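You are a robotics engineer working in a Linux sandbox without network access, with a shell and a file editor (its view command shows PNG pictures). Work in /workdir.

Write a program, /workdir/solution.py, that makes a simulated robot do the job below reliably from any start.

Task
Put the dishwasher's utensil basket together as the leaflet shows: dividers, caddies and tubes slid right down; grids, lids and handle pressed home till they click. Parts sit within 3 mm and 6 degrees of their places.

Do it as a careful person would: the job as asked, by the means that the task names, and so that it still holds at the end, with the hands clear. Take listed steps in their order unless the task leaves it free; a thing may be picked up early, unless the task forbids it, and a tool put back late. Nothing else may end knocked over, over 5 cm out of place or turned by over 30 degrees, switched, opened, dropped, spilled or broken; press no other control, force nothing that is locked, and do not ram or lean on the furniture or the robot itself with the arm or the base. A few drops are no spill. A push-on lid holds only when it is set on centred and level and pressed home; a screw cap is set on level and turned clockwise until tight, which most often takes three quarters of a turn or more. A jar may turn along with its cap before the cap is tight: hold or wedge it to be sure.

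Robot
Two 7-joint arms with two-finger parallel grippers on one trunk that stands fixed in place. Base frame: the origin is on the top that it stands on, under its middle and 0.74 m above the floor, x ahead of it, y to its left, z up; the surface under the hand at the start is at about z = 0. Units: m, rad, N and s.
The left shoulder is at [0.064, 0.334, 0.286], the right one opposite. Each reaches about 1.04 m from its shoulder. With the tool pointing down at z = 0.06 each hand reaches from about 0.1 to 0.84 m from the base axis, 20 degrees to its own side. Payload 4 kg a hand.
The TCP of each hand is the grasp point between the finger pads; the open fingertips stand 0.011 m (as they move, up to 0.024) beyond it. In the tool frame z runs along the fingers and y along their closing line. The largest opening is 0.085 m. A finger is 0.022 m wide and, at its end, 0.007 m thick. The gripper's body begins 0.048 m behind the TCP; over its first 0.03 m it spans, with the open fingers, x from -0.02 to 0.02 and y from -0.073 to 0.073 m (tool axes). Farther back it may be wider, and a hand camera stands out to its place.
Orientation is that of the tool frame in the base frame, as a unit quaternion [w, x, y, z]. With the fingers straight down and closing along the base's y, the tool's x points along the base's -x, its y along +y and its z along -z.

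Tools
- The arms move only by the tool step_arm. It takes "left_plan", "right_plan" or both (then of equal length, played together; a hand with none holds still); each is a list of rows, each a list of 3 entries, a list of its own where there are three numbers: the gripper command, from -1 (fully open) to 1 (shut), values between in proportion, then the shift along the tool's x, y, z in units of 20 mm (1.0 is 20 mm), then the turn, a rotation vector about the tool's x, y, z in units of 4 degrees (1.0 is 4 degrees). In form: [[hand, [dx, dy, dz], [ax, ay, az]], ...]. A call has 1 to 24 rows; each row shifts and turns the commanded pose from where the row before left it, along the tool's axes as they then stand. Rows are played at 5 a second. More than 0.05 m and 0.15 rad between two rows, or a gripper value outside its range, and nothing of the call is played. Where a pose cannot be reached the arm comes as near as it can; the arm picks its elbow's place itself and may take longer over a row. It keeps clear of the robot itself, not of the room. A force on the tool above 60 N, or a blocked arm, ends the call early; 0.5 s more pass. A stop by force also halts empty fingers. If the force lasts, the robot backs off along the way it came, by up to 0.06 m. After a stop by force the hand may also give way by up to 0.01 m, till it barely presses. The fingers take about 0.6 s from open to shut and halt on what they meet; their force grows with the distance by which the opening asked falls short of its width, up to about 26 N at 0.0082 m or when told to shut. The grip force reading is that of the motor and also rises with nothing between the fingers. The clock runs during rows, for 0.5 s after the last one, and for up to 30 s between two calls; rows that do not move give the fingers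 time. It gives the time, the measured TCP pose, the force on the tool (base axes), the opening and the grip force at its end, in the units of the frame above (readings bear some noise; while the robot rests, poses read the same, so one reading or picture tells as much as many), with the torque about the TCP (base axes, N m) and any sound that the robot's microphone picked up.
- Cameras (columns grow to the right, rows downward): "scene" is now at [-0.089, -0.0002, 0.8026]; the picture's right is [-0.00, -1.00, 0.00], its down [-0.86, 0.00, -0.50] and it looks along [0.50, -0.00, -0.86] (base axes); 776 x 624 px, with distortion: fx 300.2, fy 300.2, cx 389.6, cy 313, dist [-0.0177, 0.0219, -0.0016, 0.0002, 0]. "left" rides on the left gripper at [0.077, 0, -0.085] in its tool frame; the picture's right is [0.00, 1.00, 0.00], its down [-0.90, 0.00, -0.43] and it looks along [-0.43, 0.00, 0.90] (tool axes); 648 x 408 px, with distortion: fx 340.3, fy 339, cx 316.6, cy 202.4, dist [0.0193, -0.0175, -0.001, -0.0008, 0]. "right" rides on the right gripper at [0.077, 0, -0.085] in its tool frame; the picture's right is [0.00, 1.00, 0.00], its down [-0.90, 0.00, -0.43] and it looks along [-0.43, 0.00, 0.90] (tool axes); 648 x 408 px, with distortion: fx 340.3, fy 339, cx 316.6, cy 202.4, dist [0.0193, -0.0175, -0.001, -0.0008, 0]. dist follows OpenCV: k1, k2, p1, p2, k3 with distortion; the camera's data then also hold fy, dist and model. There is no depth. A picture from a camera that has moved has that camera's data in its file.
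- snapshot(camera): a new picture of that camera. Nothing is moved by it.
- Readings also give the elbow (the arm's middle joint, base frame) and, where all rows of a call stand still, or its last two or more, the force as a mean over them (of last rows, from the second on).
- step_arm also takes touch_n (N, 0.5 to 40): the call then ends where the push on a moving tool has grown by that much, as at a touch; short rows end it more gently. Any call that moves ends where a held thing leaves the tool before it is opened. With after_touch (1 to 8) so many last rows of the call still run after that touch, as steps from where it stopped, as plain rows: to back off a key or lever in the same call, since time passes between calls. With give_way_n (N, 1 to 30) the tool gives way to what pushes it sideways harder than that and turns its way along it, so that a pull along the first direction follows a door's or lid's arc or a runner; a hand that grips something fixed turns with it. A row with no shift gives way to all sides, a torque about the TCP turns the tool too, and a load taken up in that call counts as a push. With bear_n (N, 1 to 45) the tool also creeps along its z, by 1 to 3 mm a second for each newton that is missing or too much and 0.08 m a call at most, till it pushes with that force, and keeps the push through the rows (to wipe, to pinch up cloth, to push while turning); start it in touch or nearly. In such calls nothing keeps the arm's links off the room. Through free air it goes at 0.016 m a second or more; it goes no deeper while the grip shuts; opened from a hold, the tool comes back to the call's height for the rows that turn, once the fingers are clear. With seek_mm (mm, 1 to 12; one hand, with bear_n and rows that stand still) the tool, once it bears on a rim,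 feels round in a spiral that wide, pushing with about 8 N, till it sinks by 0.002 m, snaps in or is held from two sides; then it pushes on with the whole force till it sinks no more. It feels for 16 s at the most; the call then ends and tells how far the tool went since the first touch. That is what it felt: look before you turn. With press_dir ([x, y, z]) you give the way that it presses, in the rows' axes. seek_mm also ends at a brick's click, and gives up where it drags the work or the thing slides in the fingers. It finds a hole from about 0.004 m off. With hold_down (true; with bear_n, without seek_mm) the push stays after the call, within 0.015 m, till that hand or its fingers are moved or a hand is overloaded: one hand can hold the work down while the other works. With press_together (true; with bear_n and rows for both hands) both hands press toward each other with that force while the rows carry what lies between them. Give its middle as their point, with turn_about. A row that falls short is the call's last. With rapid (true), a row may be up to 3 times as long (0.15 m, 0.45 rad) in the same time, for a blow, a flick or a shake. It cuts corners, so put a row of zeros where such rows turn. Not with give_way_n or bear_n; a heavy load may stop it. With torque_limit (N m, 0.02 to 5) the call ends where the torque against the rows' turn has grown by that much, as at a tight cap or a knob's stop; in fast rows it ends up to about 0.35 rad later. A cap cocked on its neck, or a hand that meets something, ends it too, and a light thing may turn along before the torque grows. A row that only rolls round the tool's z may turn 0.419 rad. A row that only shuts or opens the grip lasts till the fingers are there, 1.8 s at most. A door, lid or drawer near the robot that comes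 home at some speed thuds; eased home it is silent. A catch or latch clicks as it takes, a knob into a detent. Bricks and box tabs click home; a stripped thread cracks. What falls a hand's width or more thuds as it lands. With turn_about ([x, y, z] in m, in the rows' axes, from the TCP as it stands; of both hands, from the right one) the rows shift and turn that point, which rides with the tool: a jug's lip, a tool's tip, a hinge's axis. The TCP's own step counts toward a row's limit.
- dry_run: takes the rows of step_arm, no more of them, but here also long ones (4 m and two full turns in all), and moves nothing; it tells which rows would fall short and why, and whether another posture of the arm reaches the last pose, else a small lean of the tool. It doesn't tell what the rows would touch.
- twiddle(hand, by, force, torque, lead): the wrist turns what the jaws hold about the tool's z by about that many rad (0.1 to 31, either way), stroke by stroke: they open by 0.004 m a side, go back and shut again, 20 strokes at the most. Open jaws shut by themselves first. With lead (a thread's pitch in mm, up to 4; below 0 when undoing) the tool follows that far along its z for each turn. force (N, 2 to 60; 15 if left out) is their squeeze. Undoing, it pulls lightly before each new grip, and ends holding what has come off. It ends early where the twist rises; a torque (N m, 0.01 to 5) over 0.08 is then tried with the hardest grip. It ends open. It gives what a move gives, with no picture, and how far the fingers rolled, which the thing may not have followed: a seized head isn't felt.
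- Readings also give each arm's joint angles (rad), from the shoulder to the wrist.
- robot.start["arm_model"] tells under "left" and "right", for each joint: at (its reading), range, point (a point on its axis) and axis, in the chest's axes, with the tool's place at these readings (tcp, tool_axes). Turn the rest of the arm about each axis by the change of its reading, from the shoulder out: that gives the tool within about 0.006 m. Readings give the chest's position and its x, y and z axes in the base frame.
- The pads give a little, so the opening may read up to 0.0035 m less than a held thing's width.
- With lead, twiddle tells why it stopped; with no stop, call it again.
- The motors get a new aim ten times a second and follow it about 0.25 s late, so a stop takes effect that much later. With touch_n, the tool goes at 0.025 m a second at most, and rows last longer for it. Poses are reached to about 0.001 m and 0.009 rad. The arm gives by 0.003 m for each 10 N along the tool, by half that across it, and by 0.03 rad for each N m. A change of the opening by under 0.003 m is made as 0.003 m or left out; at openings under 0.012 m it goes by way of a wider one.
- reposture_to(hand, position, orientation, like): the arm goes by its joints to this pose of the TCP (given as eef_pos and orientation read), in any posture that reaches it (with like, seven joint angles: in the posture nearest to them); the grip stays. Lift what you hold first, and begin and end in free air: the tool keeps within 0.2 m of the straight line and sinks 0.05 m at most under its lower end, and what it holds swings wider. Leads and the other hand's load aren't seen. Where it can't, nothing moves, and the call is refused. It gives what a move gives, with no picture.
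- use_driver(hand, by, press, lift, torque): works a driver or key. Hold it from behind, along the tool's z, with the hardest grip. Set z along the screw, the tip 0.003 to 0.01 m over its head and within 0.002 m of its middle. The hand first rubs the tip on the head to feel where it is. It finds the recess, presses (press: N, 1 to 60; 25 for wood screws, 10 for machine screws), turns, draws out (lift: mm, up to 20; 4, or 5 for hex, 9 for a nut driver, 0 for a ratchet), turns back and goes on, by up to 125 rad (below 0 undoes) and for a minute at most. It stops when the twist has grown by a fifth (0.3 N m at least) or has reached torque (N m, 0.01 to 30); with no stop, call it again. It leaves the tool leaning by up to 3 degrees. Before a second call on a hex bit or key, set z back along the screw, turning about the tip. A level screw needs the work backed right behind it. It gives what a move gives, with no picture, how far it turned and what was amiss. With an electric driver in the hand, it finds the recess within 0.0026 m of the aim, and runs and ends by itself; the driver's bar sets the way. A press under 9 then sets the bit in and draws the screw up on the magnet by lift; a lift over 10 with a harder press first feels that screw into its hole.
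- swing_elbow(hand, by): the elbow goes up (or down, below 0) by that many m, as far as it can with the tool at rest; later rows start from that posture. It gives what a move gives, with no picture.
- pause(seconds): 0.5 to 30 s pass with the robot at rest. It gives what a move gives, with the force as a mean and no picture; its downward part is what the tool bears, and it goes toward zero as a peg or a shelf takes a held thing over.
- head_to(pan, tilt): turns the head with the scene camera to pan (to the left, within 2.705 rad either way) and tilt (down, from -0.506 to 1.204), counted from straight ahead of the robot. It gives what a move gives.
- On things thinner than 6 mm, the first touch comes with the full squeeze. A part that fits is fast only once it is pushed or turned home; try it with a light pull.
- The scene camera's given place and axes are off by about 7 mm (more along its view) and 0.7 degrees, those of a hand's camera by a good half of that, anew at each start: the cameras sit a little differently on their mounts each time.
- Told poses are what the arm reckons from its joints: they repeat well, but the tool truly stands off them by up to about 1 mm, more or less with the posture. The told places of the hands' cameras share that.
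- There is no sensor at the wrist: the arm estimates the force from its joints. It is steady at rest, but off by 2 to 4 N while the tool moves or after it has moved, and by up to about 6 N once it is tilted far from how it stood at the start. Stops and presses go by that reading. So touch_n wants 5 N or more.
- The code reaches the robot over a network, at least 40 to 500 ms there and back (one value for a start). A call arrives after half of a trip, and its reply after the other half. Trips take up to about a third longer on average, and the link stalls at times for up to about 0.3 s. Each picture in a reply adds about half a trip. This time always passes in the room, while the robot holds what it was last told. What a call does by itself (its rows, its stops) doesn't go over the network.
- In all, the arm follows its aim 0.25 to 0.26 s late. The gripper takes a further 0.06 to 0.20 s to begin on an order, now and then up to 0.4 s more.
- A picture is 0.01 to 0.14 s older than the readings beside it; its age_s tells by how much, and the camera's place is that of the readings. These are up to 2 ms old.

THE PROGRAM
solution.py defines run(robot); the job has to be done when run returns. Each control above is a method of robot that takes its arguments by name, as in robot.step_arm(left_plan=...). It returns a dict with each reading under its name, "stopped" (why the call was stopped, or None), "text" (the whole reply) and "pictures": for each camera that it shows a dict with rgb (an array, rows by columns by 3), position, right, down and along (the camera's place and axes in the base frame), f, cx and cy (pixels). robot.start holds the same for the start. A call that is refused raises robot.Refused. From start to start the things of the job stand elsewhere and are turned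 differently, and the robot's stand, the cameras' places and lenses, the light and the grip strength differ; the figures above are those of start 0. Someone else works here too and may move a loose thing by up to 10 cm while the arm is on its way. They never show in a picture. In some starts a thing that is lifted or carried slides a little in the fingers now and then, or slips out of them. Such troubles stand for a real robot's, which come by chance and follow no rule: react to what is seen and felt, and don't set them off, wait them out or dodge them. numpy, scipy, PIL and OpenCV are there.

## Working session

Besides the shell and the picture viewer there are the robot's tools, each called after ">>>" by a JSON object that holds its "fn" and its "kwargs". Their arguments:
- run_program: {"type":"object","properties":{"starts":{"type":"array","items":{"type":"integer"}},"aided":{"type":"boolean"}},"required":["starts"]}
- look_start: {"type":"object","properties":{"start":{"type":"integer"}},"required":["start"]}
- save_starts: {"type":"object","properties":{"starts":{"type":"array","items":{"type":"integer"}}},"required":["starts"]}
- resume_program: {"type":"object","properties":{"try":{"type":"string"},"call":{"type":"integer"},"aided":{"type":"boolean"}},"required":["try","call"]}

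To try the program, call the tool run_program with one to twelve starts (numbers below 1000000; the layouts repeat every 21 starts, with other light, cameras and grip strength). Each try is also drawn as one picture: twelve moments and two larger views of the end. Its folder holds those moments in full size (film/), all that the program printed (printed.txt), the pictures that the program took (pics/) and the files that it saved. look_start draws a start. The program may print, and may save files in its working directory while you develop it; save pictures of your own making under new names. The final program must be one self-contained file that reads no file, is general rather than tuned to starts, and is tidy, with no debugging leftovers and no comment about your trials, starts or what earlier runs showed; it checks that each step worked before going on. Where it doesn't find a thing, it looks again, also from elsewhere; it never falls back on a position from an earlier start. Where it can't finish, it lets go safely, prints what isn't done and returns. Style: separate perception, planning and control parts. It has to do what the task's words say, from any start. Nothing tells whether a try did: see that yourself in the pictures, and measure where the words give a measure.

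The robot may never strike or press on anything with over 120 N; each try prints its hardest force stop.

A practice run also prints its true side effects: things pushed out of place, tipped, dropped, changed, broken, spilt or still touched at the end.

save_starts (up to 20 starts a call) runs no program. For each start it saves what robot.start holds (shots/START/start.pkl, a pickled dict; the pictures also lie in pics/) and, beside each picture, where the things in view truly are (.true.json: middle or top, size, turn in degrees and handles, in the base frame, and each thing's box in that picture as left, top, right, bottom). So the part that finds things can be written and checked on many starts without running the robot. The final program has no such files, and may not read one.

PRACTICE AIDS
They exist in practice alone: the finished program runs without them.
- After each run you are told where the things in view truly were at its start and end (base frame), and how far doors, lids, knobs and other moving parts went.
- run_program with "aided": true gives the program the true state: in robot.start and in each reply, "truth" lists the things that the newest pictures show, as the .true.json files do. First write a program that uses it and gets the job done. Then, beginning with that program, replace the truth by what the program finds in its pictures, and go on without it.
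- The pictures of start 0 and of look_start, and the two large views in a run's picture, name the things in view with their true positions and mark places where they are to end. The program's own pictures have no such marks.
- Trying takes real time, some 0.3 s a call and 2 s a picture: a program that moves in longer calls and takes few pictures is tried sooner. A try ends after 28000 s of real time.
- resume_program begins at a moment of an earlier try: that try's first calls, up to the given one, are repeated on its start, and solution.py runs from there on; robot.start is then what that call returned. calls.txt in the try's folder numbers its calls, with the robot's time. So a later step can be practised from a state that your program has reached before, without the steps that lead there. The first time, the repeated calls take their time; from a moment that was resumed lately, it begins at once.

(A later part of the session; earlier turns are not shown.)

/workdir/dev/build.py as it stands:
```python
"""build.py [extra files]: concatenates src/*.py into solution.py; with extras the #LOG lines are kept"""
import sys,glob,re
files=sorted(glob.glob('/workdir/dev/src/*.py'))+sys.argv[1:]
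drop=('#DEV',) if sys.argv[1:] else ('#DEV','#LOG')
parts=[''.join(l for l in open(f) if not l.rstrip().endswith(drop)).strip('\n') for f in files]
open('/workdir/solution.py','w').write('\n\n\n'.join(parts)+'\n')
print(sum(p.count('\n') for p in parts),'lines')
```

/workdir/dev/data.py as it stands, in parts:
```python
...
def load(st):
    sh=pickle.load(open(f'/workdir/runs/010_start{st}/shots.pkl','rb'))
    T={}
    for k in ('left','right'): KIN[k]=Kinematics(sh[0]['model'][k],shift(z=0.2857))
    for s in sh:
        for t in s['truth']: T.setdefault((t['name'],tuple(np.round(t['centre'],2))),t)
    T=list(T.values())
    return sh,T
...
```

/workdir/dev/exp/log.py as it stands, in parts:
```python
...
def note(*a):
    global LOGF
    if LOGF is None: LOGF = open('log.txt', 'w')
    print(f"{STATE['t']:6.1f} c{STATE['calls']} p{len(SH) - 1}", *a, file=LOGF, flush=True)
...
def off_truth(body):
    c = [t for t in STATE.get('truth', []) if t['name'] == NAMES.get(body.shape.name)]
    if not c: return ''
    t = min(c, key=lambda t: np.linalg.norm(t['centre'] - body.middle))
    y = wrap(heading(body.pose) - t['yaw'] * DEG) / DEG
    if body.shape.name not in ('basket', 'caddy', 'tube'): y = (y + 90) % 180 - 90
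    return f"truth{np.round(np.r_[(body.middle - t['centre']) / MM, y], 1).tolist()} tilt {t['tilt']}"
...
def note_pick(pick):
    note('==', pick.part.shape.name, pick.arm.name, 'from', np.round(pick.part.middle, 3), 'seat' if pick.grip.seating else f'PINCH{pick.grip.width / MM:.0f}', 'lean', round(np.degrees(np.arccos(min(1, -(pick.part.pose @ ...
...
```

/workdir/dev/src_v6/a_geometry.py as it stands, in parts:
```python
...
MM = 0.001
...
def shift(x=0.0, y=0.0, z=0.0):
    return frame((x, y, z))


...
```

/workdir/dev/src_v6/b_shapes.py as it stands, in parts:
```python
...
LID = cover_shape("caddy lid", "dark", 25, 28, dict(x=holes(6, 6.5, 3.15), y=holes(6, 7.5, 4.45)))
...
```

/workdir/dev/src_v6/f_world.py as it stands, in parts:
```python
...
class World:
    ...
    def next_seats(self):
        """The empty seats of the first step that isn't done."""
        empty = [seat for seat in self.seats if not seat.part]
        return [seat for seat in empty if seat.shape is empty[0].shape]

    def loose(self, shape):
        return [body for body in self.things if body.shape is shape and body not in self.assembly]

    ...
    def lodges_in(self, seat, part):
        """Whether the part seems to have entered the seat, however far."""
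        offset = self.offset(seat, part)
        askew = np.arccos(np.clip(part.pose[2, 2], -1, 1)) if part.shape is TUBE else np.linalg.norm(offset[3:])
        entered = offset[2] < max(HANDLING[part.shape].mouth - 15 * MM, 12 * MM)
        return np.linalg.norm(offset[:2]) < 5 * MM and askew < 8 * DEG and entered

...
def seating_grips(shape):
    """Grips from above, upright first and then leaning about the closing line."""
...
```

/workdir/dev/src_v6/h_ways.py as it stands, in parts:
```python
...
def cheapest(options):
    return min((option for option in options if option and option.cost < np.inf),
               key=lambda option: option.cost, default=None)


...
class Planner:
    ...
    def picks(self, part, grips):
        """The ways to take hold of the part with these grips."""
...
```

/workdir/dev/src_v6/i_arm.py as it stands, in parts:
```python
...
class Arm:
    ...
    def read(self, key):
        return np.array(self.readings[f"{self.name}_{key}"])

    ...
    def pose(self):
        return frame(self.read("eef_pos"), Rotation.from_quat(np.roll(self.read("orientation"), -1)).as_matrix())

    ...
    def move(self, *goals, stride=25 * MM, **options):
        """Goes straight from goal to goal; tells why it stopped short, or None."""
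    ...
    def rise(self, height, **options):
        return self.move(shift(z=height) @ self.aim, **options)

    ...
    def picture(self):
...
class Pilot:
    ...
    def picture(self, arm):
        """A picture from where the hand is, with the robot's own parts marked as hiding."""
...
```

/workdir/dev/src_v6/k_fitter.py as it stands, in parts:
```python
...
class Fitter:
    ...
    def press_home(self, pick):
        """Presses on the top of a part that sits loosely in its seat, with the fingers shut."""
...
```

```bash
cd /workdir/dev; sed -n '500,520p' ../runs/027_start31/calls.txt | cut -c1-330; cat src/i_arm.py
```

```text
500 1225.9 s pause
501 1226.3 s snapshot
502 1230.8 s step_arm
503 1242.4 s reposture_to
504 1244.3 s step_arm
505 1248.9 s step_arm
506 1250.2 s step_arm
507 1251.5 s step_arm
508 1252.8 s step_arm
509 1254.2 s step_arm
510 1255.5 s step_arm
511 1256.8 s step_arm
512 1258.2 s step_arm
513 1259.5 s step_arm
514 1260.9 s step_arm
515 1262.2 s step_arm
516 1264.3 s step_arm
517 1265.8 s step_arm
518 1268.0 s step_arm
519 1269.1 s step_arm
520 1271.3 s reposture_to
from h_ways import *  #DEV


# ======================================================================
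# Control: one arm
# ======================================================================

TOUCH = 8.0


class Trouble(Exception):
    """A step didn't work at this place; the job looks there and tries anew."""

    def __init__(self, text, place=None):
        super().__init__(text)
        self.place = place


class Arm:
    def __init__(self, robot, readings, name):
        self.robot, self.readings, self.name = robot, readings, name
        chest = frame(readings["chest position"], np.transpose(readings["chest axes"]))
        self.kinematics = Kinematics(readings["arm_model"][name], chest)
        self.load, self.grip = None, None       # the body in the fingers, and how it is held
        self.command, self.clicked = -1.0, False
        self.mount, self.camera = np.eye(4), np.eye(4)
        told = self.picture().told
        self.aim, self.camera = self.pose, inverse(self.pose) @ told

    def read(self, key):
        return np.array(self.readings[f"{self.name}_{key}"])

    @property
    def pose(self):
        return frame(self.read("eef_pos"), Rotation.from_quat(np.roll(self.read("orientation"), -1)).as_matrix())

    @property
    def joints(self):
        return self.read("joint angles")

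    @property
    def opening(self):
        return float(self.read("opening"))

    @property
    def held(self):
        """The load's pose in the tool frame."""
        return inverse(self.grip.pose)

    def has_between_pads(self, width):
        return max(0.4 * width, width - 6 * MM) < self.opening < width + 3 * MM

    def call(self, control, **arguments):
        """Runs one of the robot's controls; tells why it stopped short, or None."""
        reply = getattr(self.robot, control)(**arguments)
        self.readings.update(reply)
        self.clicked |= any(sound in str(reply.get("heard")) for sound in ("snap", "click"))
        note_reply(self, control, arguments, reply)  #LOG
        if reply["stopped"]:
            self.aim = self.pose
        if self.load:
            self.load.pose = self.pose @ self.held
            if self.opening < self.grip.width and not self.has_between_pads(self.grip.width):
                lost, self.load = self.load, None
                raise Slipped(lost)
        return reply["stopped"]

    def play(self, rows, **options):
        return self.call("step_arm", **{f"{self.name}_plan": rows}, **options)

    def move(self, *goals, stride=25 * MM, **options):
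        """Goes straight from goal to goal; tells why it stopped short, or None."""
        poses = [self.aim]
        for goal in goals:
            start = poses[-1]
            distance, angle = gap_between(start, goal)
            count = int(max(distance, angle * 0.2) / stride - 1e-6) + 1
            poses += [blend(start, goal, (k + 1) / count) for k in range(count)]
        steps = [inverse(before) @ after for before, after in zip(poses, poses[1:])]
        rows = [[self.command, (step[:3, 3] / 0.02).tolist(), (rotation_vector(step) / (4 * DEG)).tolist()]
                for step in steps]
        for first in range(0, len(rows), 24):
            self.aim = poses[min(first + 24, len(rows))]
            stopped = self.play(rows[first:first + 24], **options)
            if stopped:
                return stopped
        return None

    def feel(self, *goals, stride=5 * MM, touch=TOUCH):
        """Like move, but slowly and only up to a touch."""
        return self.move(*goals, stride=stride, touch_n=touch)

    def rise(self, height, **options):
        return self.move(shift(z=height) @ self.aim, **options)

    def swing(self, joints, goal):
        """Goes by the joints to the goal; tells why it stopped short, or None."""
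        orientation = np.roll(Rotation.from_matrix(goal[:3, :3]).as_quat(), 1)
        start, self.aim = self.aim, goal
        try:
            return self.call("reposture_to", hand=self.name, position=goal[:3, 3].tolist(),
                             orientation=orientation.tolist(), like=joints.tolist())
        except self.robot.Refused as refusal:
            note("refused", refusal)  #LOG
            self.aim = start
            return str(refusal)

    def set_fingers(self, opening):
        command = float(np.clip(1 - 2 * opening / WIDEST, -1, 1))
        if command != self.command:
            self.command = command
            self.play([[command, [0, 0, 0], [0, 0, 0]]] * 3)

    def press(self, limit):
        """Pushes down, from a touch, till a click or that force; then eases off again."""
        start, depth = self.aim, 0.0
        while not self.clicked and abs(self.read("ft_force")[2]) < limit and depth < 24 * MM:
            depth += 2 * MM
            self.rise(-2 * MM, stride=1 * MM)
        self.move(shift(z=2 * MM) @ start, stride=4 * MM)

    def picture(self):
        self.call("pause", seconds=0.5)
        reply = self.robot.snapshot(camera=self.name)
        view = View(reply["pictures"][self.name], self.mount)
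        view.tool = view.told @ inverse(self.camera)
        note_picture(self, reply, view)  #LOG
        return view


class Slipped(Trouble):
    def __init__(self, body):
        super().__init__(f"the {body.shape.name} slipped out of the fingers", body.middle * (1, 1, 0))
        self.body = body


# ======================================================================
# Control: getting about
# ======================================================================

class Pilot:
    def __init__(self, space):
        self.space = space

    def travel(self, arm, goal):
        """Takes the hand up, across and down to the goal."""
        distance, angle = gap_between(arm.aim, goal)
        if not (distance < 0.05 and angle < 0.25 and self.space.goes_straight(arm, goal)):
            self.swing_to(arm, self.space.raised(arm, goal))
        for _ in range(2):
            if np.allclose(arm.aim, goal) or not arm.feel(goal, touch=10.0):
                break
        distance, angle = gap_between(arm.pose, goal)
        if distance > 5 * MM or angle > 3 * DEG:
            arm.rise(20 * MM)
            raise Trouble(f"the {arm.name} hand was held up on its way", goal[:3, 3])

    def swing_to(self, arm, goal):
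        lifted = self.space.raised(arm, arm.aim, arm.joints)
        if lifted is not arm.aim:
            arm.move(lifted)
        for pieces in (1, 2, 5):
            route = self.space.route(arm, goal)
            note_route(arm, route)  #LOG
            if route is None:
                break
            route = [joints for ends in zip([arm.joints, *route], route) for joints in np.linspace(*ends, pieces + 1)[1:]]
            poses = [*(arm.kinematics.forward(joints)[0] for joints in route[:-1]), goal]
            if not any(map(arm.swing, route, poses)):
                return
        raise Trouble(f"the {arm.name} arm finds no way to its goal")

    def park(self, arm):
        if gap_between(arm.aim, park_pose(arm))[0] > 0.01:
            self.travel(arm, park_pose(arm))

    def make_way_for(self, arm):
        """Parks the other arm; if this one hems that in, this one first."""
        other = self.space.other(arm)
        try:
            self.park(other)
        except Slipped:
            raise
        except Trouble:
            self.park(arm)
            self.park(other)

    def picture(self, arm):
        """A picture from where the hand is, with the robot's own parts marked as hiding."""
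        view, other = arm.picture(), self.space.other(arm)
        view.blinds = [(view.tool, finger_boxes(arm.opening)), (other.pose, hand_boxes(other.opening))]
        for each in self.space.arms:
            base = base_solid(each)
            view.blinds += [*each.kinematics.links(each.joints), (base.pose, base.boxes)]
        return view

    def picture_from(self, arm, pose):
        self.travel(arm, pose)
        return self.picture(arm)
```

```bash
cd /workdir/dev; cat src/f_world.py; cat exp/log.py
```

```text
from e_kinematics import *  #DEV


# ======================================================================
# Planning: what the leaflet asks for
# ======================================================================

HALF_TURN = turn(z=np.pi)


@dataclass(frozen=True)
class Handling:
    """How one kind of part is held and put in; lengths in its own frame."""
    width: float            # between the pads
    depth: float            # height of the fingertips
    mouth: float            # height above its seat at which it enters
    key: tuple              # the point that has to meet the mouth
    plate: bool = False     # goes into slots; held by its faces
    railed: bool = False    # goes into a channel; only one way round
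    clicks: bool = False

    @property
    def turns(self):
        return [np.eye(4)] if self.railed else [np.eye(4), HALF_TURN]


COVER = Handling(6 * MM, 12 * MM, 8 * MM, (0, 0, 0), clicks=True)
HANDLING = {
    DIVIDER: Handling(3 * MM, 64 * MM, 96 * MM, (0, 41.5 * MM, 0), plate=True),
    HANDLE: Handling(10 * MM, 126 * MM, 96 * MM, (0, 41.5 * MM, 0), plate=True, clicks=True),
    CADDY: Handling(56 * MM, 45 * MM, 56 * MM, (-30.7 * MM, 0, 6 * MM), railed=True),
    TUBE: Handling(24 * MM, 60 * MM, 56 * MM, (-17.7 * MM, 0, 6 * MM), railed=True),
    SPOON_GRID: COVER, FORK_GRID: COVER, LID: COVER,
}
INNER_PARTS = (DIVIDER, SPOON_GRID, FORK_GRID)      # these go in while the basket is still open and bare


@dataclass(eq=False)
class Seat:
    """A part's place in the basket or, if `on` is given, on the part in that seat."""
    shape: Shape
    pose: np.ndarray
    on: "Seat" = None
    part: Body = None


def leaflet_seats():
    """All seats, in the order of the leaflet's steps."""
    def pair(shape, x, y, z, mirrored=False, yaw=0.0):
        return [Seat(shape, shift(side * x * MM, y * MM, z * MM) @ turn(z=yaw + np.pi * (mirrored and side < 0)))
                for side in (1, -1)]

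    caddies = pair(CADDY, 134.7, 0, 0, mirrored=True)
    return [*pair(DIVIDER, 52, 0, 4), *pair(SPOON_GRID, 26, 0, 92), *pair(FORK_GRID, 78, 0, 92), *caddies,
            *(Seat(LID, shift(z=62 * MM), caddy) for caddy in caddies),
            *pair(TUBE, 52, -65.3, 0, yaw=-np.pi / 2), Seat(HANDLE, shift(z=4 * MM))]


class World:
    """What is known to stand on the table."""

    def __init__(self):
        self.seats = leaflet_seats()
        self.basket, self.things = None, []

    @property
    def assembly(self):
        return [self.basket, *(seat.part for seat in self.seats if seat.part in self.things)]

    def next_seats(self):
        """The empty seats of the first step that isn't done."""
        empty = [seat for seat in self.seats if not seat.part]
        return [seat for seat in empty if seat.shape is empty[0].shape]

    def loose(self, shape):
        return [body for body in self.things if body.shape is shape and body not in self.assembly]

    def missing(self, shape):
        wanted = {LEAFLET: 1, TRAY: 2}.get(shape) or sum(seat.shape is shape and not seat.part for seat in self.seats)
        return max(0, wanted - len(self.loose(shape)))

    def is_astray(self, part):
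        """Whether a loose part lies in the basket or on it."""
        over = BASKET.bounds + [0 * UP, 50 * MM * UP]
        return box_distance(apply(inverse(self.basket.pose), part.middle[None]), over[None])[0] < 0

    def host(self, seat):
        return seat.on.part if seat.on else self.basket

    def offset(self, seat, part):
        """How far the part's middle stands from its place in the seat, as a twist in the seat's frame."""
        middle = frame(part.shape.middle)
        relative = inverse(self.host(seat).pose @ seat.pose) @ part.pose
        return min((twist_between(middle, relative @ way @ middle) for way in HANDLING[part.shape].turns),
                   key=lambda twist: np.linalg.norm(twist[3:]))

    def is_home(self, seat, part):
        offset = self.offset(seat, part)
        return np.linalg.norm(offset[:2]) < 3 * MM and np.linalg.norm(offset[3:]) < 6 * DEG and offset[2] < 2.5 * MM

    def lodges_in(self, seat, part):
        """Whether the part seems to have entered the seat, however far."""
        offset = self.offset(seat, part)
        askew = np.arccos(np.clip(part.pose[2, 2], -1, 1)) if part.shape is TUBE else np.linalg.norm(offset[3:])
        entered = offset[2] < max(HANDLING[part.shape].mouth - 15 * MM, 12 * MM)
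        return np.linalg.norm(offset[:2]) < 5 * MM and askew < 8 * DEG and entered

    def fill(self, seat, part):
        """Notes the part as seated; one that has no play becomes a piece of its host."""
        seat.part, host = part, self.host(seat)
        if not HANDLING[seat.shape].railed:
            host.shape = host.shape.joined(seat.shape, seat.pose)
            self.things.remove(part)

    def empty_divider_seats(self):
        """Counts the dividers as missing, since only their weight held them in."""
        pieces, self.basket.shape = self.basket.shape.pieces, BASKET
        for shape, pose in pieces:
            if shape is not DIVIDER:
                self.basket.shape = self.basket.shape.joined(shape, pose)
        for seat in self.seats:
            if seat.shape is DIVIDER:
                seat.part = None

    def put(self, body, pose):
        """Gives a body a new pose; what hangs on the basket goes along with that."""
        motion = pose @ inverse(body.pose)
        for each in self.assembly if body is self.basket else [body]:
            each.pose = motion @ each.pose


# ======================================================================
# Planning: grips
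# ======================================================================

WIDEST = 85 * MM


@dataclass(eq=False)
class Grip:
    """A way to hold a thing, in the thing's frame."""
    pose: np.ndarray        # of the tool
    width: float            # between the pads
    retreat: np.ndarray     # the shift that takes the open fingers well clear of the thing
    cost: float
    seating: bool = False   # whether the part can be put into its seat like this

    @property
    def opening(self):
        return min(self.width + 20 * MM, WIDEST)

    def backed(self, share=1.0):
        return frame(share * self.retreat) @ self.pose

    def slid_to(self, pose):
        """The grip after the thing has moved in the fingers."""
        distance, angle = gap_between(self.pose, pose)
        return replace(self, pose=pose, seating=self.seating and distance < 20 * MM and angle < 25 * DEG)


def seating_grips(shape):
    """Grips from above, upright first and then leaning about the closing line."""
    handling, grips = HANDLING[shape], []
    retreat = UP * (shape.bounds[1, 2] - handling.depth + 30 * MM)
    for lean, way in product(np.radians([0, 12, -12, 22, -22, 31, -31, 39, -39]), handling.turns):
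        depth = handling.depth + (11 * MM * abs(np.sin(lean)) if handling is COVER else 0)
        pose = way @ shift(z=depth) @ turn(z=-np.pi / 2 * handling.plate) @ turn(y=lean) @ DOWN
        grips.append(Grip(pose @ shift(z=-fingertip(handling.width)), handling.width, retreat,
                          abs(lean) / (12 * DEG), seating=True))
    return grips


def pinch_sites(shape):
    """Middle, closing line and width wherever two opposite faces fit between the pads."""
    for point, normal in zip(*box_faces(shape.hull, 20 * MM)):
        enter, leave = ray_spans(point, -normal[None], shape.hull)
        widths = leave[(enter < leave) & (leave > 2 * MM) & (leave < WIDEST - 1.5 * MM) & (normal.sum() > 0)]
        for width in np.unique(widths.astype(float).round(5)):
            if box_distance(point - normal[None] * (width + 0.2 * MM), shape.hull)[0] > 0:
                yield point - normal * width / 2, normal, width


def pinches(body, leans=(0, 20, -20, 40, -40)):
    """Grips on the body as it lies, leaning by these degrees from the steepest; the best first."""
    shape, down, grips = body.shape, -body.pose[2, :3], []
    for middle, closing, width in pinch_sites(shape):
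        steepest = down - closing * (down @ closing)
        if np.linalg.norm(steepest) < 0.35:
            continue
        lever = np.linalg.norm(np.cross(middle - shape.middle, closing))
        tight = width > WIDEST - 5 * MM
        for lean, side, beyond in product(np.radians([0] if tight else leans), (1, -1), (12 * MM, 1.5 * MM)):
            ahead = rotation(closing * lean) @ unit(steepest)
            axes = np.column_stack([np.cross(side * closing, ahead), side * closing, ahead])
            pose = frame(middle, axes) @ shift(z=beyond - fingertip(width))
            if separation(pose, hand_boxes(width + 2 * MM), np.eye(4), shape.hull) > 0:
                depth = beyond + ((middle - corners_of(shape.bounds)) @ ahead).max()
                cost = (lever / (25 * MM) + np.arccos(np.clip(ahead @ down, -1, 1)) / (20 * DEG)
                        + 1.5 * (beyond < 5 * MM) + 1.5 * tight)
                grips.append(Grip(pose, width, -ahead * min(depth + 30 * MM, 70 * MM), cost))
    return sorted(grips, key=lambda grip: grip.cost)
import pickle, time, traceback
SH = []; TRUTH = {}; STATE = dict(t=0.0, calls=0)
LOGF = None
NAMES = {'divider': 'basket divider', 'handle': 'basket handle', 'caddy lid': 'caddy lid', 'tube': 'chopstick tube', 'fork grid': 'fork grid', 'spoon grid': 'spoon grid', 'caddy': 'side caddy', 'basket': 'utensil basket'}
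def tw(a, b):
    t = twist_between(a, b); return np.round(np.r_[t[:3] / MM, t[3:] / DEG], 1)
def note(*a):
    global LOGF
    if LOGF is None: LOGF = open('log.txt', 'w')
    print(f"{STATE['t']:6.1f} c{STATE['calls']} p{len(SH) - 1}", *a, file=LOGF, flush=True)
def note_reply(arm, control, arguments, reply):
    STATE['t'] = reply.get('time_s', STATE['t']); STATE['calls'] += 1
    if reply.get('heard') and reply['heard'] != 'snap': note('   heard', reply['heard'])
    s = reply['stopped']
    if s and 'changed by as much as was asked' not in s: note('   stopped', control, s[:160], arm.read('ft_force'))
    elif not s and hasattr(arm, 'aim'):
        d, a = gap_between(arm.aim, arm.pose)
        if (d > 3 * MM or a > 1.5 * DEG) and abs(arm.read('ft_force')[2]) < 6: note('   short', arm.name, control, tw(arm.aim, arm.pose), np.round(arm.joints, 2), reply['text'][:0])
def note_picture(arm, reply, view):
    STATE['calls'] += 1
    d = dict(reply['pictures'][arm.name]); d['rgb'] = cv2.imencode('.png', d['rgb'])[1]
    d.update(cam=arm.name, truth=reply.get('truth'), tool=view.tool, opening=arm.opening, mount=arm.mount, held=arm.held if arm.load else None, seats=[(s.part is not None) for s in STATE['job'].world.seats] if 'job' in STATE else [], load=arm.load and arm.load.shape.name,
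             joints={k: arm.readings[k + '_joint angles'] for k in ('left', 'right')}, openings={k: arm.readings[k + '_opening'] for k in ('left', 'right')},
             world=[(b.shape.name, b.pose) for b in STATE['job'].world.things] if 'job' in STATE else [], t=STATE['t'])
    SH.append(d)
    if reply.get('truth'): STATE['truth'] = reply['truth']
def off_truth(body):
    c = [t for t in STATE.get('truth', []) if t['name'] == NAMES.get(body.shape.name)]
    if not c: return ''
    t = min(c, key=lambda t: np.linalg.norm(t['centre'] - body.middle))
    y = wrap(heading(body.pose) - t['yaw'] * DEG) / DEG
    if body.shape.name not in ('basket', 'caddy', 'tube'): y = (y + 90) % 180 - 90
    return f"truth{np.round(np.r_[(body.middle - t['centre']) / MM, y], 1).tolist()} tilt {t['tilt']}"
def note_world(world):
    note('world', ' '.join(f"{b.shape.name}({b.middle[0]/MM:.0f},{b.middle[1]/MM:.0f},{b.middle[2]/MM:.0f}|{heading(b.pose)/DEG:.0f})" for b in world.things))
def note_pick(pick):
    note('==', pick.part.shape.name, pick.arm.name, 'from', np.round(pick.part.middle, 3), 'seat' if pick.grip.seating else f'PINCH{pick.grip.width / MM:.0f}', 'lean', round(np.degrees(np.arccos(min(1, -(pick.part.pose @ pick.grip.pose)[2, 2])))), 'cost', round(pick.cost, 1))
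def note_placing(p):
    note('  ->', 'LAY' if not p else 'seat' if p.seat else 'HANDOVER' if p.taking else 'STOPOVER', p and np.round(p.goal[:3, 3], 3), p and round(heading(p.goal) / DEG), p and round(p.cost, 1))
def note_route(arm, route):
    if not route or len(route) > 1: note('  route', arm.name, route and len(route))
def run(robot):
    np.set_printoptions(suppress=True, linewidth=200)
    t0 = time.process_time()
    try:
        STATE['job'] = Job(robot); experiment(STATE['job'])
    except Exception:
        note(traceback.format_exc()); print(traceback.format_exc()[-400:])
    finally:
        note('cpu', round(time.process_time() - t0))
        pickle.dump(dict(shots=SH, model=robot.start['arm_model']), open('shots.pkl', 'wb'))
def experiment(job): job.run()
```

```bash
cd /workdir/dev; cat > /tmp/a.py <<'E'
import pickle,numpy as np
d=pickle.load(open('/workdir/runs/027_start31/shots.pkl','rb'))['shots']
for k in (102,103,108,109,112,113,116,124,125,188):
    t=d[k]['truth'] or []
    print(k,[(x['name'],np.round(x['centre'],4).tolist(),x.get('tilt'),x.get('yaw')) for x in t if 'caddy' in x['name']])
print([x for x in d[116]['truth'] if 'lid' in x['name']][0])
E
python3 /tmp/a.py; python3 sh.py 027 31 "[108,113,114,115,116,125]"
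```

```text
102 [('side caddy', [0.389, 0.284, 0.035], 0, 91.0), ('side caddy', [0.396, 0.021, 0.035], 0, -89.0), ('caddy lid', [0.36, -0.18, 0.017], 0, -90.0), ('caddy lid', [0.36, -0.258, 0.017], 0, -90.0)]
103 [('side caddy', [0.389, 0.284, 0.035], 0, 91.0), ('side caddy', [0.396, 0.021, 0.035], 0, -89.0), ('caddy lid', [0.36, -0.18, 0.017], 0, -90.0), ('caddy lid', [0.36, -0.258, 0.017], 0, -90.0)]
108 [('side caddy', [0.389, 0.284, 0.035], 0, 91.0), ('side caddy', [0.396, 0.021, 0.035], 0, -89.0), ('caddy lid', [0.36, -0.18, 0.017], 0, -90.0), ('caddy lid', [0.397, 0.018, 0.088], 0, 91.0)]
109 [('side caddy', [0.389, 0.284, 0.035], 0, 91.0), ('side caddy', [0.397, 0.021, 0.035], 0, -88.0), ('caddy lid', [0.36, -0.18, 0.017], 0, -90.0), ('caddy lid', [0.397, 0.017, 0.076], 0, 92.0)]
112 [('side caddy', [0.389, 0.284, 0.035], 0, 91.0), ('side caddy', [0.397, 0.021, 0.035], 0, -88.0), ('caddy lid', [0.36, -0.18, 0.017], 0, -90.0), ('caddy lid', [0.397, 0.017, 0.076], 0, 92.0)]
113 [('side caddy', [0.389, 0.282, 0.035], 0, 92.0), ('side caddy', [0.397, 0.02, 0.035], 0, -88.0), ('caddy lid', [0.36, -0.18, 0.017], 0, -90.0), ('caddy lid', [0.397, 0.016, 0.076], 0, 92.0)]
116 [('side caddy', [0.389, 0.282, 0.035], 0, 92.0), ('side caddy', [0.397, 0.02, 0.035], 0, -88.0), ('caddy lid', [0.36, -0.18, 0.017], 0, -90.0), ('caddy lid', [0.397, 0.016, 0.076], 0, 92.0)]
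124 [('side caddy', [0.388, 0.281, 0.035], 0, 92.0), ('side caddy', [0.397, 0.02, 0.035], 0, -88.0), ('caddy lid', [0.388, 0.284, 0.075], 0, 92.0), ('caddy lid', [0.397, 0.016, 0.076], 0, 92.0)]
125 [('side caddy', [0.388, 0.281, 0.035], 0, 92.0), ('side caddy', [0.397, 0.02, 0.035], 0, -88.0), ('caddy lid', [0.388, 0.284, 0.075], 0, 92.0), ('caddy lid', [0.397, 0.016, 0.076], 0, 92.0)]
188 [('side caddy', [0.388, 0.281, 0.035], 0, 92.0), ('side caddy', [0.397, 0.02, 0.035], 0, -88.0), ('caddy lid', [0.388, 0.285, 0.075], 0, 92.0), ('caddy lid', [0.397, 0.016, 0.076], 0, 92.0)]
{'name': 'caddy lid', 'centre': [0.36, -0.18, 0.017], 'size': [0.05, 0.056, 0.026], 'yaw': -90.0, 'tilt': 0, 'foot_top_z': [0.004, 0.03]}
```

View /tmp/o.png

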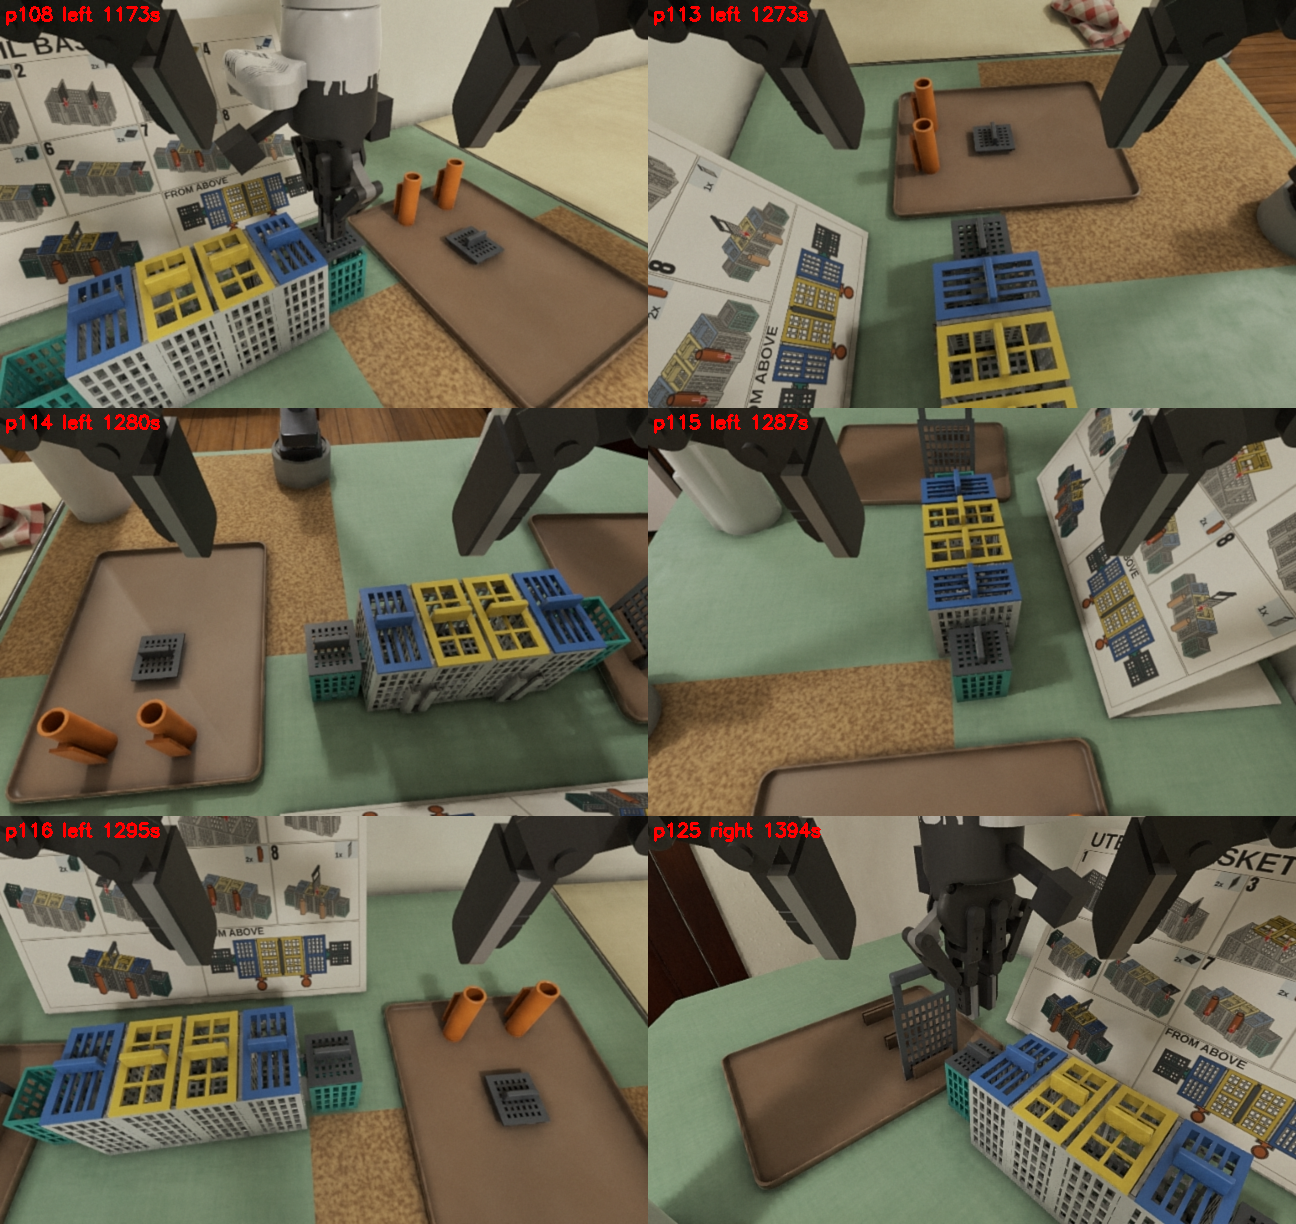

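```bash
cd /workdir/runs; for f in */log.txt; do grep -B6 "pressed on" $f | grep "pressed on\|seated? \|didn't click" | sed "s|^|$f |" | cut -c1-120; done | grep -v " 0\.0 truth" | tail -50; grep -l "pressed False" */log.txt
```

```text
015_start4/log.txt 1274.2 c646 p142   pressed on False
015_start8/log.txt 1256.4 c681 p174   pressed on False
015_start8/log.txt 1515.8 c833 p208   pressed on False
017_start5/log.txt  633.8 c230 p54   pressed on True
022_start16/log.txt  445.8 c169 p40   pressed on False
022_start19/log.txt  676.2 c292 p69   pressed on False
026_start30/log.txt 1324.8 c552 p116   seated? caddy lid 0.69 truth[1.6, 2.7, 0.2, -0.1] tilt 0
026_start30/log.txt 1361.2 c567 p116   pressed on False
026_start31/log.txt 1857.0 c747 p215   pressed on True
026_start32/log.txt  548.9 c241 p56   seated? spoon grid 0.74 truth[-0.4, -0.4, 1.0, 0.4] tilt 0
026_start32/log.txt  586.8 c250 p56   pressed on True
026_start32/log.txt  703.4 c298 p67   seated? fork grid 0.72 truth[-0.7, 0.3, -0.1, 0.1] tilt 0
026_start32/log.txt  736.0 c307 p67   pressed on True
026_start32/log.txt 1343.3 c594 p128   seated? caddy lid 0.69 truth[-1.1, -0.6, 0.1, 0.7] tilt 0
026_start32/log.txt 1362.5 c604 p128   pressed on True
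026_start32/log.txt 1893.0 c818 p185   seated? handle 0.62 truth[-1.1, -0.3, -1.0, -0.2] tilt 0
026_start32/log.txt 1924.5 c828 p185   pressed on True
026_start33/log.txt  403.5 c176 p40   seated? spoon grid 0.74 truth[-1.0, -1.1, 0.8, -0.6] tilt 0
026_start33/log.txt  421.2 c185 p40   pressed on True
026_start33/log.txt  620.5 c288 p62   seated? fork grid 0.77 truth[-0.2, -1.1, 0.7, 0.0] tilt 0
026_start33/log.txt  640.1 c297 p62   pressed on True
026_start37/log.txt 1779.0 c824 p185   seated? handle 0.74 truth[-1.5, 0.8, -0.8, -0.2] tilt 0
026_start37/log.txt 1803.7 c832 p185   pressed on True
026_start38/log.txt  409.6 c189 p46   seated? spoon grid 0.7 truth[-0.9, -0.8, 0.7, 0.0] tilt 0
026_start38/log.txt  444.3 c198 p46   pressed on True
026_start38/log.txt  658.0 c309 p72   seated? fork grid 0.72 truth[-0.4, -1.1, 0.3, 0.1] tilt 0
026_start38/log.txt  693.5 c318 p72   pressed on True
026_start38/log.txt  798.4 c370 p83   seated? fork grid 0.73 truth[-0.9, -0.7, 0.4, 0.4] tilt 0
026_start38/log.txt  836.3 c378 p83   pressed on True
026_start38/log.txt 1142.5 c530 p116   seated? caddy lid 0.69 truth[-1.1, -0.8, -0.7, 0.2] tilt 0
026_start38/log.txt 1177.9 c541 p116   pressed on True
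027_start31/log.txt  577.9 c215 p52   seated? spoon grid 0.72 truth[1.9, -0.0, 0.4, 0.4] tilt 0
027_start31/log.txt  603.7 c224 p52   pressed on True
027_start31/log.txt 1225.9 c501 p112   seated? caddy lid 0.7 truth[1.5, 0.3, -0.4, 0.2] tilt 0
027_start31/log.txt 1264.3 c516 p112   pressed on False
027_start31/log.txt 2113.5 c832 p184   seated? handle 0.53 truth[0.9, 0.6, 0.7, 0.3] tilt 0
027_start31/log.txt 2151.1 c840 p184   pressed on True
027_start33/log.txt  423.9 c181 p42   seated? spoon grid 0.73 truth[-0.2, -1.0, 0.7, -0.0] tilt 0
027_start33/log.txt  441.1 c190 p42   pressed on True
027_start33/log.txt  620.1 c288 p64   seated? fork grid 0.78 truth[-0.9, -0.9, 0.5, -0.2] tilt 0
027_start33/log.txt  640.0 c297 p64   pressed on True
026_start31/log.txt
```

```bash
cd /workdir/dev; cat src/j_scout.py; cat exp/resume.py
```

```text
from i_arm import *  #DEV


# ======================================================================
# Control: finding out where things are
# ======================================================================

WORK_AREA = np.array([[0.0, -0.62], [0.6, 0.8]])
SURVEY = {"left": ((0.62, -90), (0.40, -90), (0.18, -90), (0.36, 90)),
          "right": ((-0.46, 90), (-0.24, 90), (-0.02, 90), (-0.15, -90))}
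PARTS = (CADDY, TUBE, SPOON_GRID, FORK_GRID, LID, DIVIDER, HANDLE)


class Scout:
    def __init__(self, world, space, pilot):
        self.world, self.space, self.pilot = world, space, pilot
        self.azimuth = 0.0

    def sweep(self, x):
        """Pictures of the whole table, by hand."""
        views = {}
        for arm in self.space.arms:
            self.pilot.make_way_for(arm)
            arm.set_fingers(WIDEST)
            poses = [shift(x, y, 0.32) @ turn(z=yaw * DEG) @ DOWN for y, yaw in SURVEY[arm.name]]
            views[arm] = [self.pilot.picture_from(arm, pose) for pose in poses
                          if self.space.reachable(arm, pose, self.space.obstacles(arm))]
        return views

    def first_look(self):
        for x in (0.34, 0.42, 0.28):
            views = self.sweep(x)
            found = find(sum(views.values(), []), BASKET, [], WORK_AREA, 1, spread=STANDING, view_spread=UNCALIBRATED)
            if found:
                break
        else:
            raise Trouble("the basket is nowhere to be seen")
        self.world.basket, self.world.things = found[0], found
        close = [view for arm in self.space.arms[::-1] for view in self.calibrate_camera(arm, views[arm])]
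        turn_basket_right(close, self.world.basket)
        note("basket", MATCH)  #LOG
        self.take_stock(sum(views.values(), close), WORK_AREA)
        self.space.unknown = []

    def calibrate_camera(self, arm, earlier):
        """Finds the error of the camera's mount from views of the basket, and gives those views."""
        self.pilot.make_way_for(arm)
        basket = self.world.basket
        front = heading(basket.pose) + np.pi / 2 * np.sign(np.sin(heading(basket.pose)))
        for farther in (0, 0.03, 0.06):
            poses = [self.space.viewpoint(arm, basket.middle, front + turned * DEG, elevation * DEG, distance + farther)
                     for turned, elevation, distance in ((0, 48, 0.33), (90, 58, 0.3), (180, 82, 0.27), (270, 58, 0.3))]
            views = self.pictures_from(arm, [pose for pose in poses if pose is not None])
            mount = calibrate(views, basket) if len(views) > 2 else None
            note("mount", arm.name, len(views), mount is not None and tw(np.eye(4), mount))  #LOG
            if mount is not None:
                arm.mount = mount
                for view in earlier:
                    view.pose = view.told @ mount
                return views
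        raise Trouble(f"the {arm.name} camera doesn't make out the basket")

    def views_of(self, point, count=4):
        """Pictures of a place from several sides, which are not the same as last time."""
        self.azimuth += 35 * DEG
        sides = [(self.azimuth + turned * DEG, elevation * DEG) for elevation in (62, 78)
                 for turned in (0, 180, 90, 270, 45, 225, 135, 315)]
        plans = {}
        for arm in [arm for arm in self.space.arms if not arm.load]:
            obstacles = self.space.obstacles(arm, parked=True)
            poses = (look_pose(arm, point, *side, 0.33) for side in sides)
            plans[arm] = list(islice((pose for pose in poses if self.space.reachable(arm, pose, obstacles)), count))
        arm = max(plans, key=lambda arm: len(plans[arm]) - abs(np.linalg.norm(point - arm.kinematics.shoulder) - 0.5))
        if not plans[arm]:
            raise Trouble("no camera gets near enough to the place")
        self.pilot.make_way_for(arm)
        arm.set_fingers(WIDEST)
        return self.pictures_from(arm, plans[arm])

    def pictures_from(self, arm, poses):
        return [self.pilot.picture_from(arm, pose) for pose in sorted(poses, key=lambda pose: arm.kinematics.solve(pose)[6])]

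    def take_stock(self, views, area):
        """Adds the things that stand in the area and are not known yet."""
        things = self.world.things
        if self.world.missing(LEAFLET):
            things += find(views, LEAFLET, things, area + ((0.3, 0), (0.2, 0)), 1, LEAFLET_LEAN, range(-40, 41, 5))
        for shape in (*PARTS[:4], TRAY, *PARTS[4:]):
            trays = self.world.loose(TRAY) if HANDLING.get(shape, COVER).plate else []
            for where in [*(area_around(tray.middle, 0.16) for tray in trays), area]:
                if self.world.missing(shape):
                    things += find(views, shape, things, where, self.world.missing(shape))
        note_world(self.world)  #LOG

    def recheck(self, views):
        """Follows the known things that these views show; forgets those that are gone or have to be found anew."""
        world = self.world
        held = [arm.load for arm in self.space.arms]
        if world.basket not in held and agreement(views, world.basket, world.things)[1] > 300:
            self.follow_basket(views)
        for body in [body for shape in (*PARTS, TRAY) for body in world.loose(shape) if body not in held]:
            seeing = best_views(views, body, world.things, 3)
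            if seeing and share_in_sight(seeing, body, world.things) > 0.6:
                seen, merit = follow(seeing, body, world.things, STILL if is_upright(body) else LYING)
                note("  recheck", body.shape.name, round(merit, 2), tw(body.pose, seen.pose))  #LOG
                if merit > (LIKELY if is_upright(body) else SURE):
                    body.pose = seen.pose
                elif body.shape is not TRAY:
                    world.things.remove(body)

    def follow_basket(self, views):
        world, basket = self.world, self.world.basket
        world.put(basket, levelled(basket.pose))
        others = [body for body in world.things if body not in world.assembly]
        body, merit = follow(views, basket, others, STANDING)
        if merit < SURE:
            poses = [basket.pose @ turn(z=yaw * DEG) for yaw in range(-45, 46, 5)]
            farther, farther_merit = locate(views, basket.shape, poses, 0.11, others, spread=STANDING)
            if farther_merit > merit + CLEARLY:
                body, merit = farther, farther_merit
        note("  follow basket", round(merit, 2), tw(basket.pose, body.pose), off_truth(body))  #LOG
        if merit > LIKELY:
            world.put(basket, body.pose)

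    def add_missing(self, views, area):
        """Looks for the parts that are not accounted for, however they may lie."""
        world = self.world
        for seat in world.next_seats():
            if world.missing(seat.shape):
                world.things += find_seated(views, seat.shape, world.host(seat).pose @ seat.pose, world.things)
        if world.missing(DIVIDER):
            world.things += find_by_holes(views, world.things, area, world.missing(DIVIDER))
        for shape in PARTS:
            if world.missing(shape):
                world.things += find_tumbled(views, shape, world.things, area, world.missing(shape))
        note_world(self.world)  #LOG

    def look_around(self, place):
        """Brings what is known about a place up to date."""
        views = self.views_of(np.array([*place[:2], 0.03]))
        self.recheck(views)
        self.add_missing(views, area_around(place, 0.2))

    def search_table(self, x):
        views = sum(self.sweep(x).values(), [])
        self.recheck(views)
        self.add_missing(views, WORK_AREA)
        self.take_stock(views, WORK_AREA)
def restore(robot, run, st, k):
    d = pickle.load(open(f'/workdir/runs/{run:03d}_start{st}/shots.pkl', 'rb')); s = d['shots'][k]
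    start = dict(robot.start); start['arm_model'] = d['model']
    start.update(robot.pause(seconds=0.5)); robot.start = start
    job = STATE['job'] = Job(robot); w = job.world
    by = {x.name: x for x in (BASKET, DIVIDER, HANDLE, CADDY, TUBE, SPOON_GRID, FORK_GRID, LID, TRAY, LEAFLET)}
    w.things = [Body(by[n], p.copy()) for n, p in s['world']]; w.basket = w.things[0]
    for seat, f in zip(w.seats, s['seats']):
        if f and HANDLING[seat.shape].railed:
            seat.part = min([b for b in w.things if b.shape.name == seat.shape.name], key=lambda b: np.linalg.norm(b.pose[:3, 3] - (w.basket.pose @ seat.pose)[:3, 3]))
        elif f:
            p = Body(seat.shape, w.host(seat).pose @ seat.pose); w.things.append(p); w.fill(seat, p)
    for arm in job.arms:
        arm.mount = [x['mount'] for x in d['shots'] if x['cam'] == arm.name][-1]
        arm.command = float(np.clip(1 - 2 * arm.opening / WIDEST, -1, 1))
    job.space.unknown = []; job.scout.first_look = lambda: None
    job.scout.azimuth = s.get('azimuth', 0)
    return job
def run(robot):
    np.set_printoptions(suppress=True, linewidth=200)
    try:
        RES = eval(open('/workdir/dev/resume.txt').read())
        job = restore(robot, *RES[:3])
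        if len(RES) > 3: job.doubtful_place = np.array(RES[3])
        if 'INJ' in globals(): INJ['done'].add(sum(s.part is not None for s in job.world.seats))
        experiment(job)
    except Exception:
        note(traceback.format_exc()); print(traceback.format_exc()[-400:])
    finally:
        pickle.dump(dict(shots=SH, model=robot.start['arm_model']), open('shots.pkl', 'wb'))
```

```bash
cd /workdir/dev; ./lg.sh 026 30 200 | awk '$1>1250 && $1<1400' | grep -v "recheck\|world"; echo; ./lg.sh 026 31 200 | grep -B12 -A12 "pressed False" | grep -v "recheck\|world"; python3 - <<'E'
import pickle,numpy as np
d=pickle.load(open('/workdir/runs/026_start30/shots.pkl','rb'))['shots']
for k in (108,112,116,117,120,len(d)-1):
    t=d[k]['truth'] or []
    print(k,[(x['name'],np.round(x['centre'],4).tolist(),x.get('tilt'),x.get('yaw')) for x in t if 'caddy' in x['name']])
E
grep -n "LID\b" src/b_shapes.py; grep -n "def cover" -A25 src/b_shapes.py
```

```text
1261.7 c525 p108 watcher [0.32 0.06 0.24]
1264.9 c529 p110 work [0.68 0.79] held [-3 0.8 -0.2 -0.1 -0.7 -0.1] host [-1 -0.9 0.1 0.1 0.1 0.2]
1273.5 c534 p112 work [0.74 0.79] held [0 0.8 -0.1 -0.1 1.4 -0.1] host [-0.3 -0.3 0.2 -0.1 -0.1 -0.2]
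1273.5 c534 p112 miss [-1.3 1.1 -0.3 0 1.6 0.3]
1276.3 c537 p112 INJECT caddy lid [0.426 0.023 0.088]
1281.4 c538 p112 TROUBLE the caddy lid slipped out of the fingers
1282.5 c539 p112 stopped step_arm stopped in row 2 (right hand): the held thing left the tool; the commanded pose is now the measured one [-0.1 -2.6 -0.7]
1324.8 c552 p116 follow basket 0.71 [-0.1 1.8 0.1 0 0 0.1] truth[1.1, 2.2, 9.0, 0.3] tilt 0
1324.8 c552 p116 seated? caddy lid 0.0 truth[11.0, 271.5, -1.8, 0.1] tilt 0
1324.8 c552 p116 seated? caddy lid 0.69 truth[1.6, 2.7, 0.2, -0.1] tilt 0
1361.2 c567 p116 pressed on False
1390.8 c582 p120 seat 0.73 [0 -0.4 1.1 0.6 0.2 0] truth[1.8, 2.2, 0.1, 0.7] tilt 0
1390.8 c582 p120 == caddy lid right from [0.363 -0.256 0.016] seat lean 22 cost 1.9

1724.5 c685 p203 miss [-1.1 -0.6 0.1 0 0.2 0.3]
1731.0 c690 p205 work [0.75 0.58] held [0 -0.1 -0.1 0 0.4 0.1] host [0 0.2 0 0 0 0]
1731.0 c690 p205 miss [-0.2 0.4 0.2 -0.2 0.2 0.4]
1736.1 c691 p205 entry stopped in row 11 (right hand) [1.7 0.9 8.2 -0.5 -0.5 0.3]
1740.8 c696 p207 work [0.71 0.57] held [0.1 0 -0.1 -0.2 0.3 0.2] host [-0.5 -1.8 0 0 0 0.3]
1747.5 c701 p209 work [0.73 0.58] held [0.1 -0.1 -0.1 0 0.6 0] host [0.1 -0.1 0 0 0 0]
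1747.5 c701 p209 miss [-2.2 -0.2 0.4 0.1 1.2 0.1]
1753.7 c706 p211 work [0.75 0.57] held [-0.1 -0.1 -0.1 0 0.3 0] host [-0.2 0.3 0 0 0 0]
1753.7 c706 p211 miss [0.2 0 -0.5 0.2 0 0.1]
1758.5 c707 p211 entry None [2.4 0.5 2.9 0.2 -0.4 0]
1760.9 c708 p211 down 2.7 [1.1 0.4 -0.5]
1763.6 c710 p211 short right step_arm [0.1 0.2 3.9 -0.1 0.1 0] [0.89 0.81 0.05 1.21 -0.05 1.13 -2.34] 
1779.3 c721 p211 pressed False
1783.0 c723 p211 TROUBLE the spoon grid didn't click
1783.0 c723 p211 route right 2
1827.1 c737 p215 follow basket 0.64 [0.6 1.2 -0.1 0 0 0.1] truth[1.0, 0.6, -0.1, 0.5] tilt 0
108 [('side caddy', [0.437, 0.29, 0.035], 0, 88.0), ('side caddy', [0.427, 0.028, 0.035], 0, -92.0), ('caddy lid', [0.36, -0.18, 0.017], 0, -90.0), ('caddy lid', [0.36, -0.258, 0.017], 0, -90.0)]
112 [('side caddy', [0.437, 0.29, 0.035], 0, 88.0), ('side caddy', [0.427, 0.028, 0.035], 0, -92.0), ('caddy lid', [0.427, 0.025, 0.088], 2, -92.0), ('caddy lid', [0.36, -0.258, 0.017], 0, -90.0)]
116 [('side caddy', [0.437, 0.29, 0.035], 0, 88.0), ('side caddy', [0.426, 0.028, 0.035], 0, -92.0), ('caddy lid', [0.426, 0.024, 0.076], 0, -92.0), ('caddy lid', [0.36, -0.258, 0.017], 0, -90.0)]
117 [('side caddy', [0.436, 0.289, 0.035], 0, 88.0), ('side caddy', [0.427, 0.027, 0.035], 0, -92.0), ('caddy lid', [0.427, 0.023, 0.076], 0, -93.0), ('caddy lid', [0.36, -0.258, 0.017], 0, -90.0)]
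120 [('side caddy', [0.436, 0.289, 0.035], 0, 88.0), ('side caddy', [0.427, 0.027, 0.035], 0, -92.0), ('caddy lid', [0.427, 0.023, 0.076], 0, -93.0), ('caddy lid', [0.36, -0.258, 0.017], 0, -90.0)]
164 [('side caddy', [0.432, 0.288, 0.035], 0, 89.0), ('side caddy', [0.426, 0.027, 0.035], 0, -91.0), ('caddy lid', [0.426, 0.023, 0.076], 0, -91.0), ('caddy lid', [0.432, 0.291, 0.075], 0, 89.0)]
215:LID = cover_shape("caddy lid", "dark", 25, 28, dict(x=holes(6, 6.5, 3.15), y=holes(6, 7.5, 4.45)))
192:def cover_shape(name, colour, half_x, half_y, pattern):
193-    """A grid or lid: a plate with a fin on top and two skirts below."""
194-    skirts = [block(half_x - 3.7, ((half_y - 6.5) * side, (half_y - 3.5) * side), (0, 8)) for side in (-1, 1)]
195-    plate = block(half_x, half_y, (8, 11)), pattern
196-    return Shape(name, colour, [*skirts, block(16.5, 3, (11, 25.8))], [plate], spacing=3 * MM)
197-
198-
199-def tray_shape():
200-    rims = [block((117 * side, 120 * side), 150, (3, 12)) for side in (-1, 1)]
201-    rims += [block(110, (157 * side, 160 * side), (3, 12)) for side in (-1, 1)]
202-    return Shape("tray", "brown", [block(117, 157, (0, 4)), *rims], spacing=10 * MM)
203-
204-
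205-TRAY = tray_shape()
206-LEAFLET = Shape("leaflet", "grey", [block((0, 1), 210, (0, 297))], spacing=10 * MM)
207-LEAFLET_LEAN = turn(y=30 * DEG)
208-BASKET = basket_shape()
209-DIVIDER = divider_shape()
210-HANDLE = handle_shape()
211-CADDY = caddy_shape()
212-TUBE = tube_shape()
213-SPOON_GRID = cover_shape("spoon grid", "yellow", 23.5, 45, dict(x=holes(2, 17.9, 14.8), y=holes(4, 20, 17.3)))
214-FORK_GRID = cover_shape("fork grid", "blue", 23.5, 45, dict(x=holes(4, 9, 5.65), y=holes(1, 0, 75.8)))
215-LID = cover_shape("caddy lid", "dark", 25, 28, dict(x=holes(6, 6.5, 3.15), y=holes(6, 7.5, 4.45)))
216-
217-
```

```bash
cd /workdir/dev; cat > exp/press1.py <<'E'
def press(self, limit):
    start, depth = self.aim, 0.0
    self.picture()
    while not self.clicked and abs(self.read("ft_force")[2]) < limit + 14 and depth < 30 * MM:
        depth += 2 * MM
        self.rise(-2 * MM, stride=1 * MM)
        note('   press', depth, self.read('ft_force'), self.read('moment'), np.round(self.pose[:3, 3], 4), self.opening, self.clicked)
        if round(depth / MM) in (10, 18): self.picture()
    self.picture()
    self.move(shift(z=2 * MM) @ start, stride=4 * MM)
Arm.press = press
def experiment(job):
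    w = job.world
    seat = [s for s in w.next_seats() if any(w.lodges_in(s, p) for p in w.loose(LID))][0]
    part = [p for p in w.loose(LID) if w.lodges_in(seat, p)][0]
    note('lid', part.middle, off_truth(part))
    pick = cheapest(job.planner.picks(part, seating_grips(part.shape)))
    note_pick(pick)
    job.fitter.press_home(pick)
    job.pilot.picture(pick.arm)
E
echo "(27,31,113)" > resume.txt; python3 build.py exp/log.py exp/resume.py exp/press1.py
```

```text
2979 lines
```

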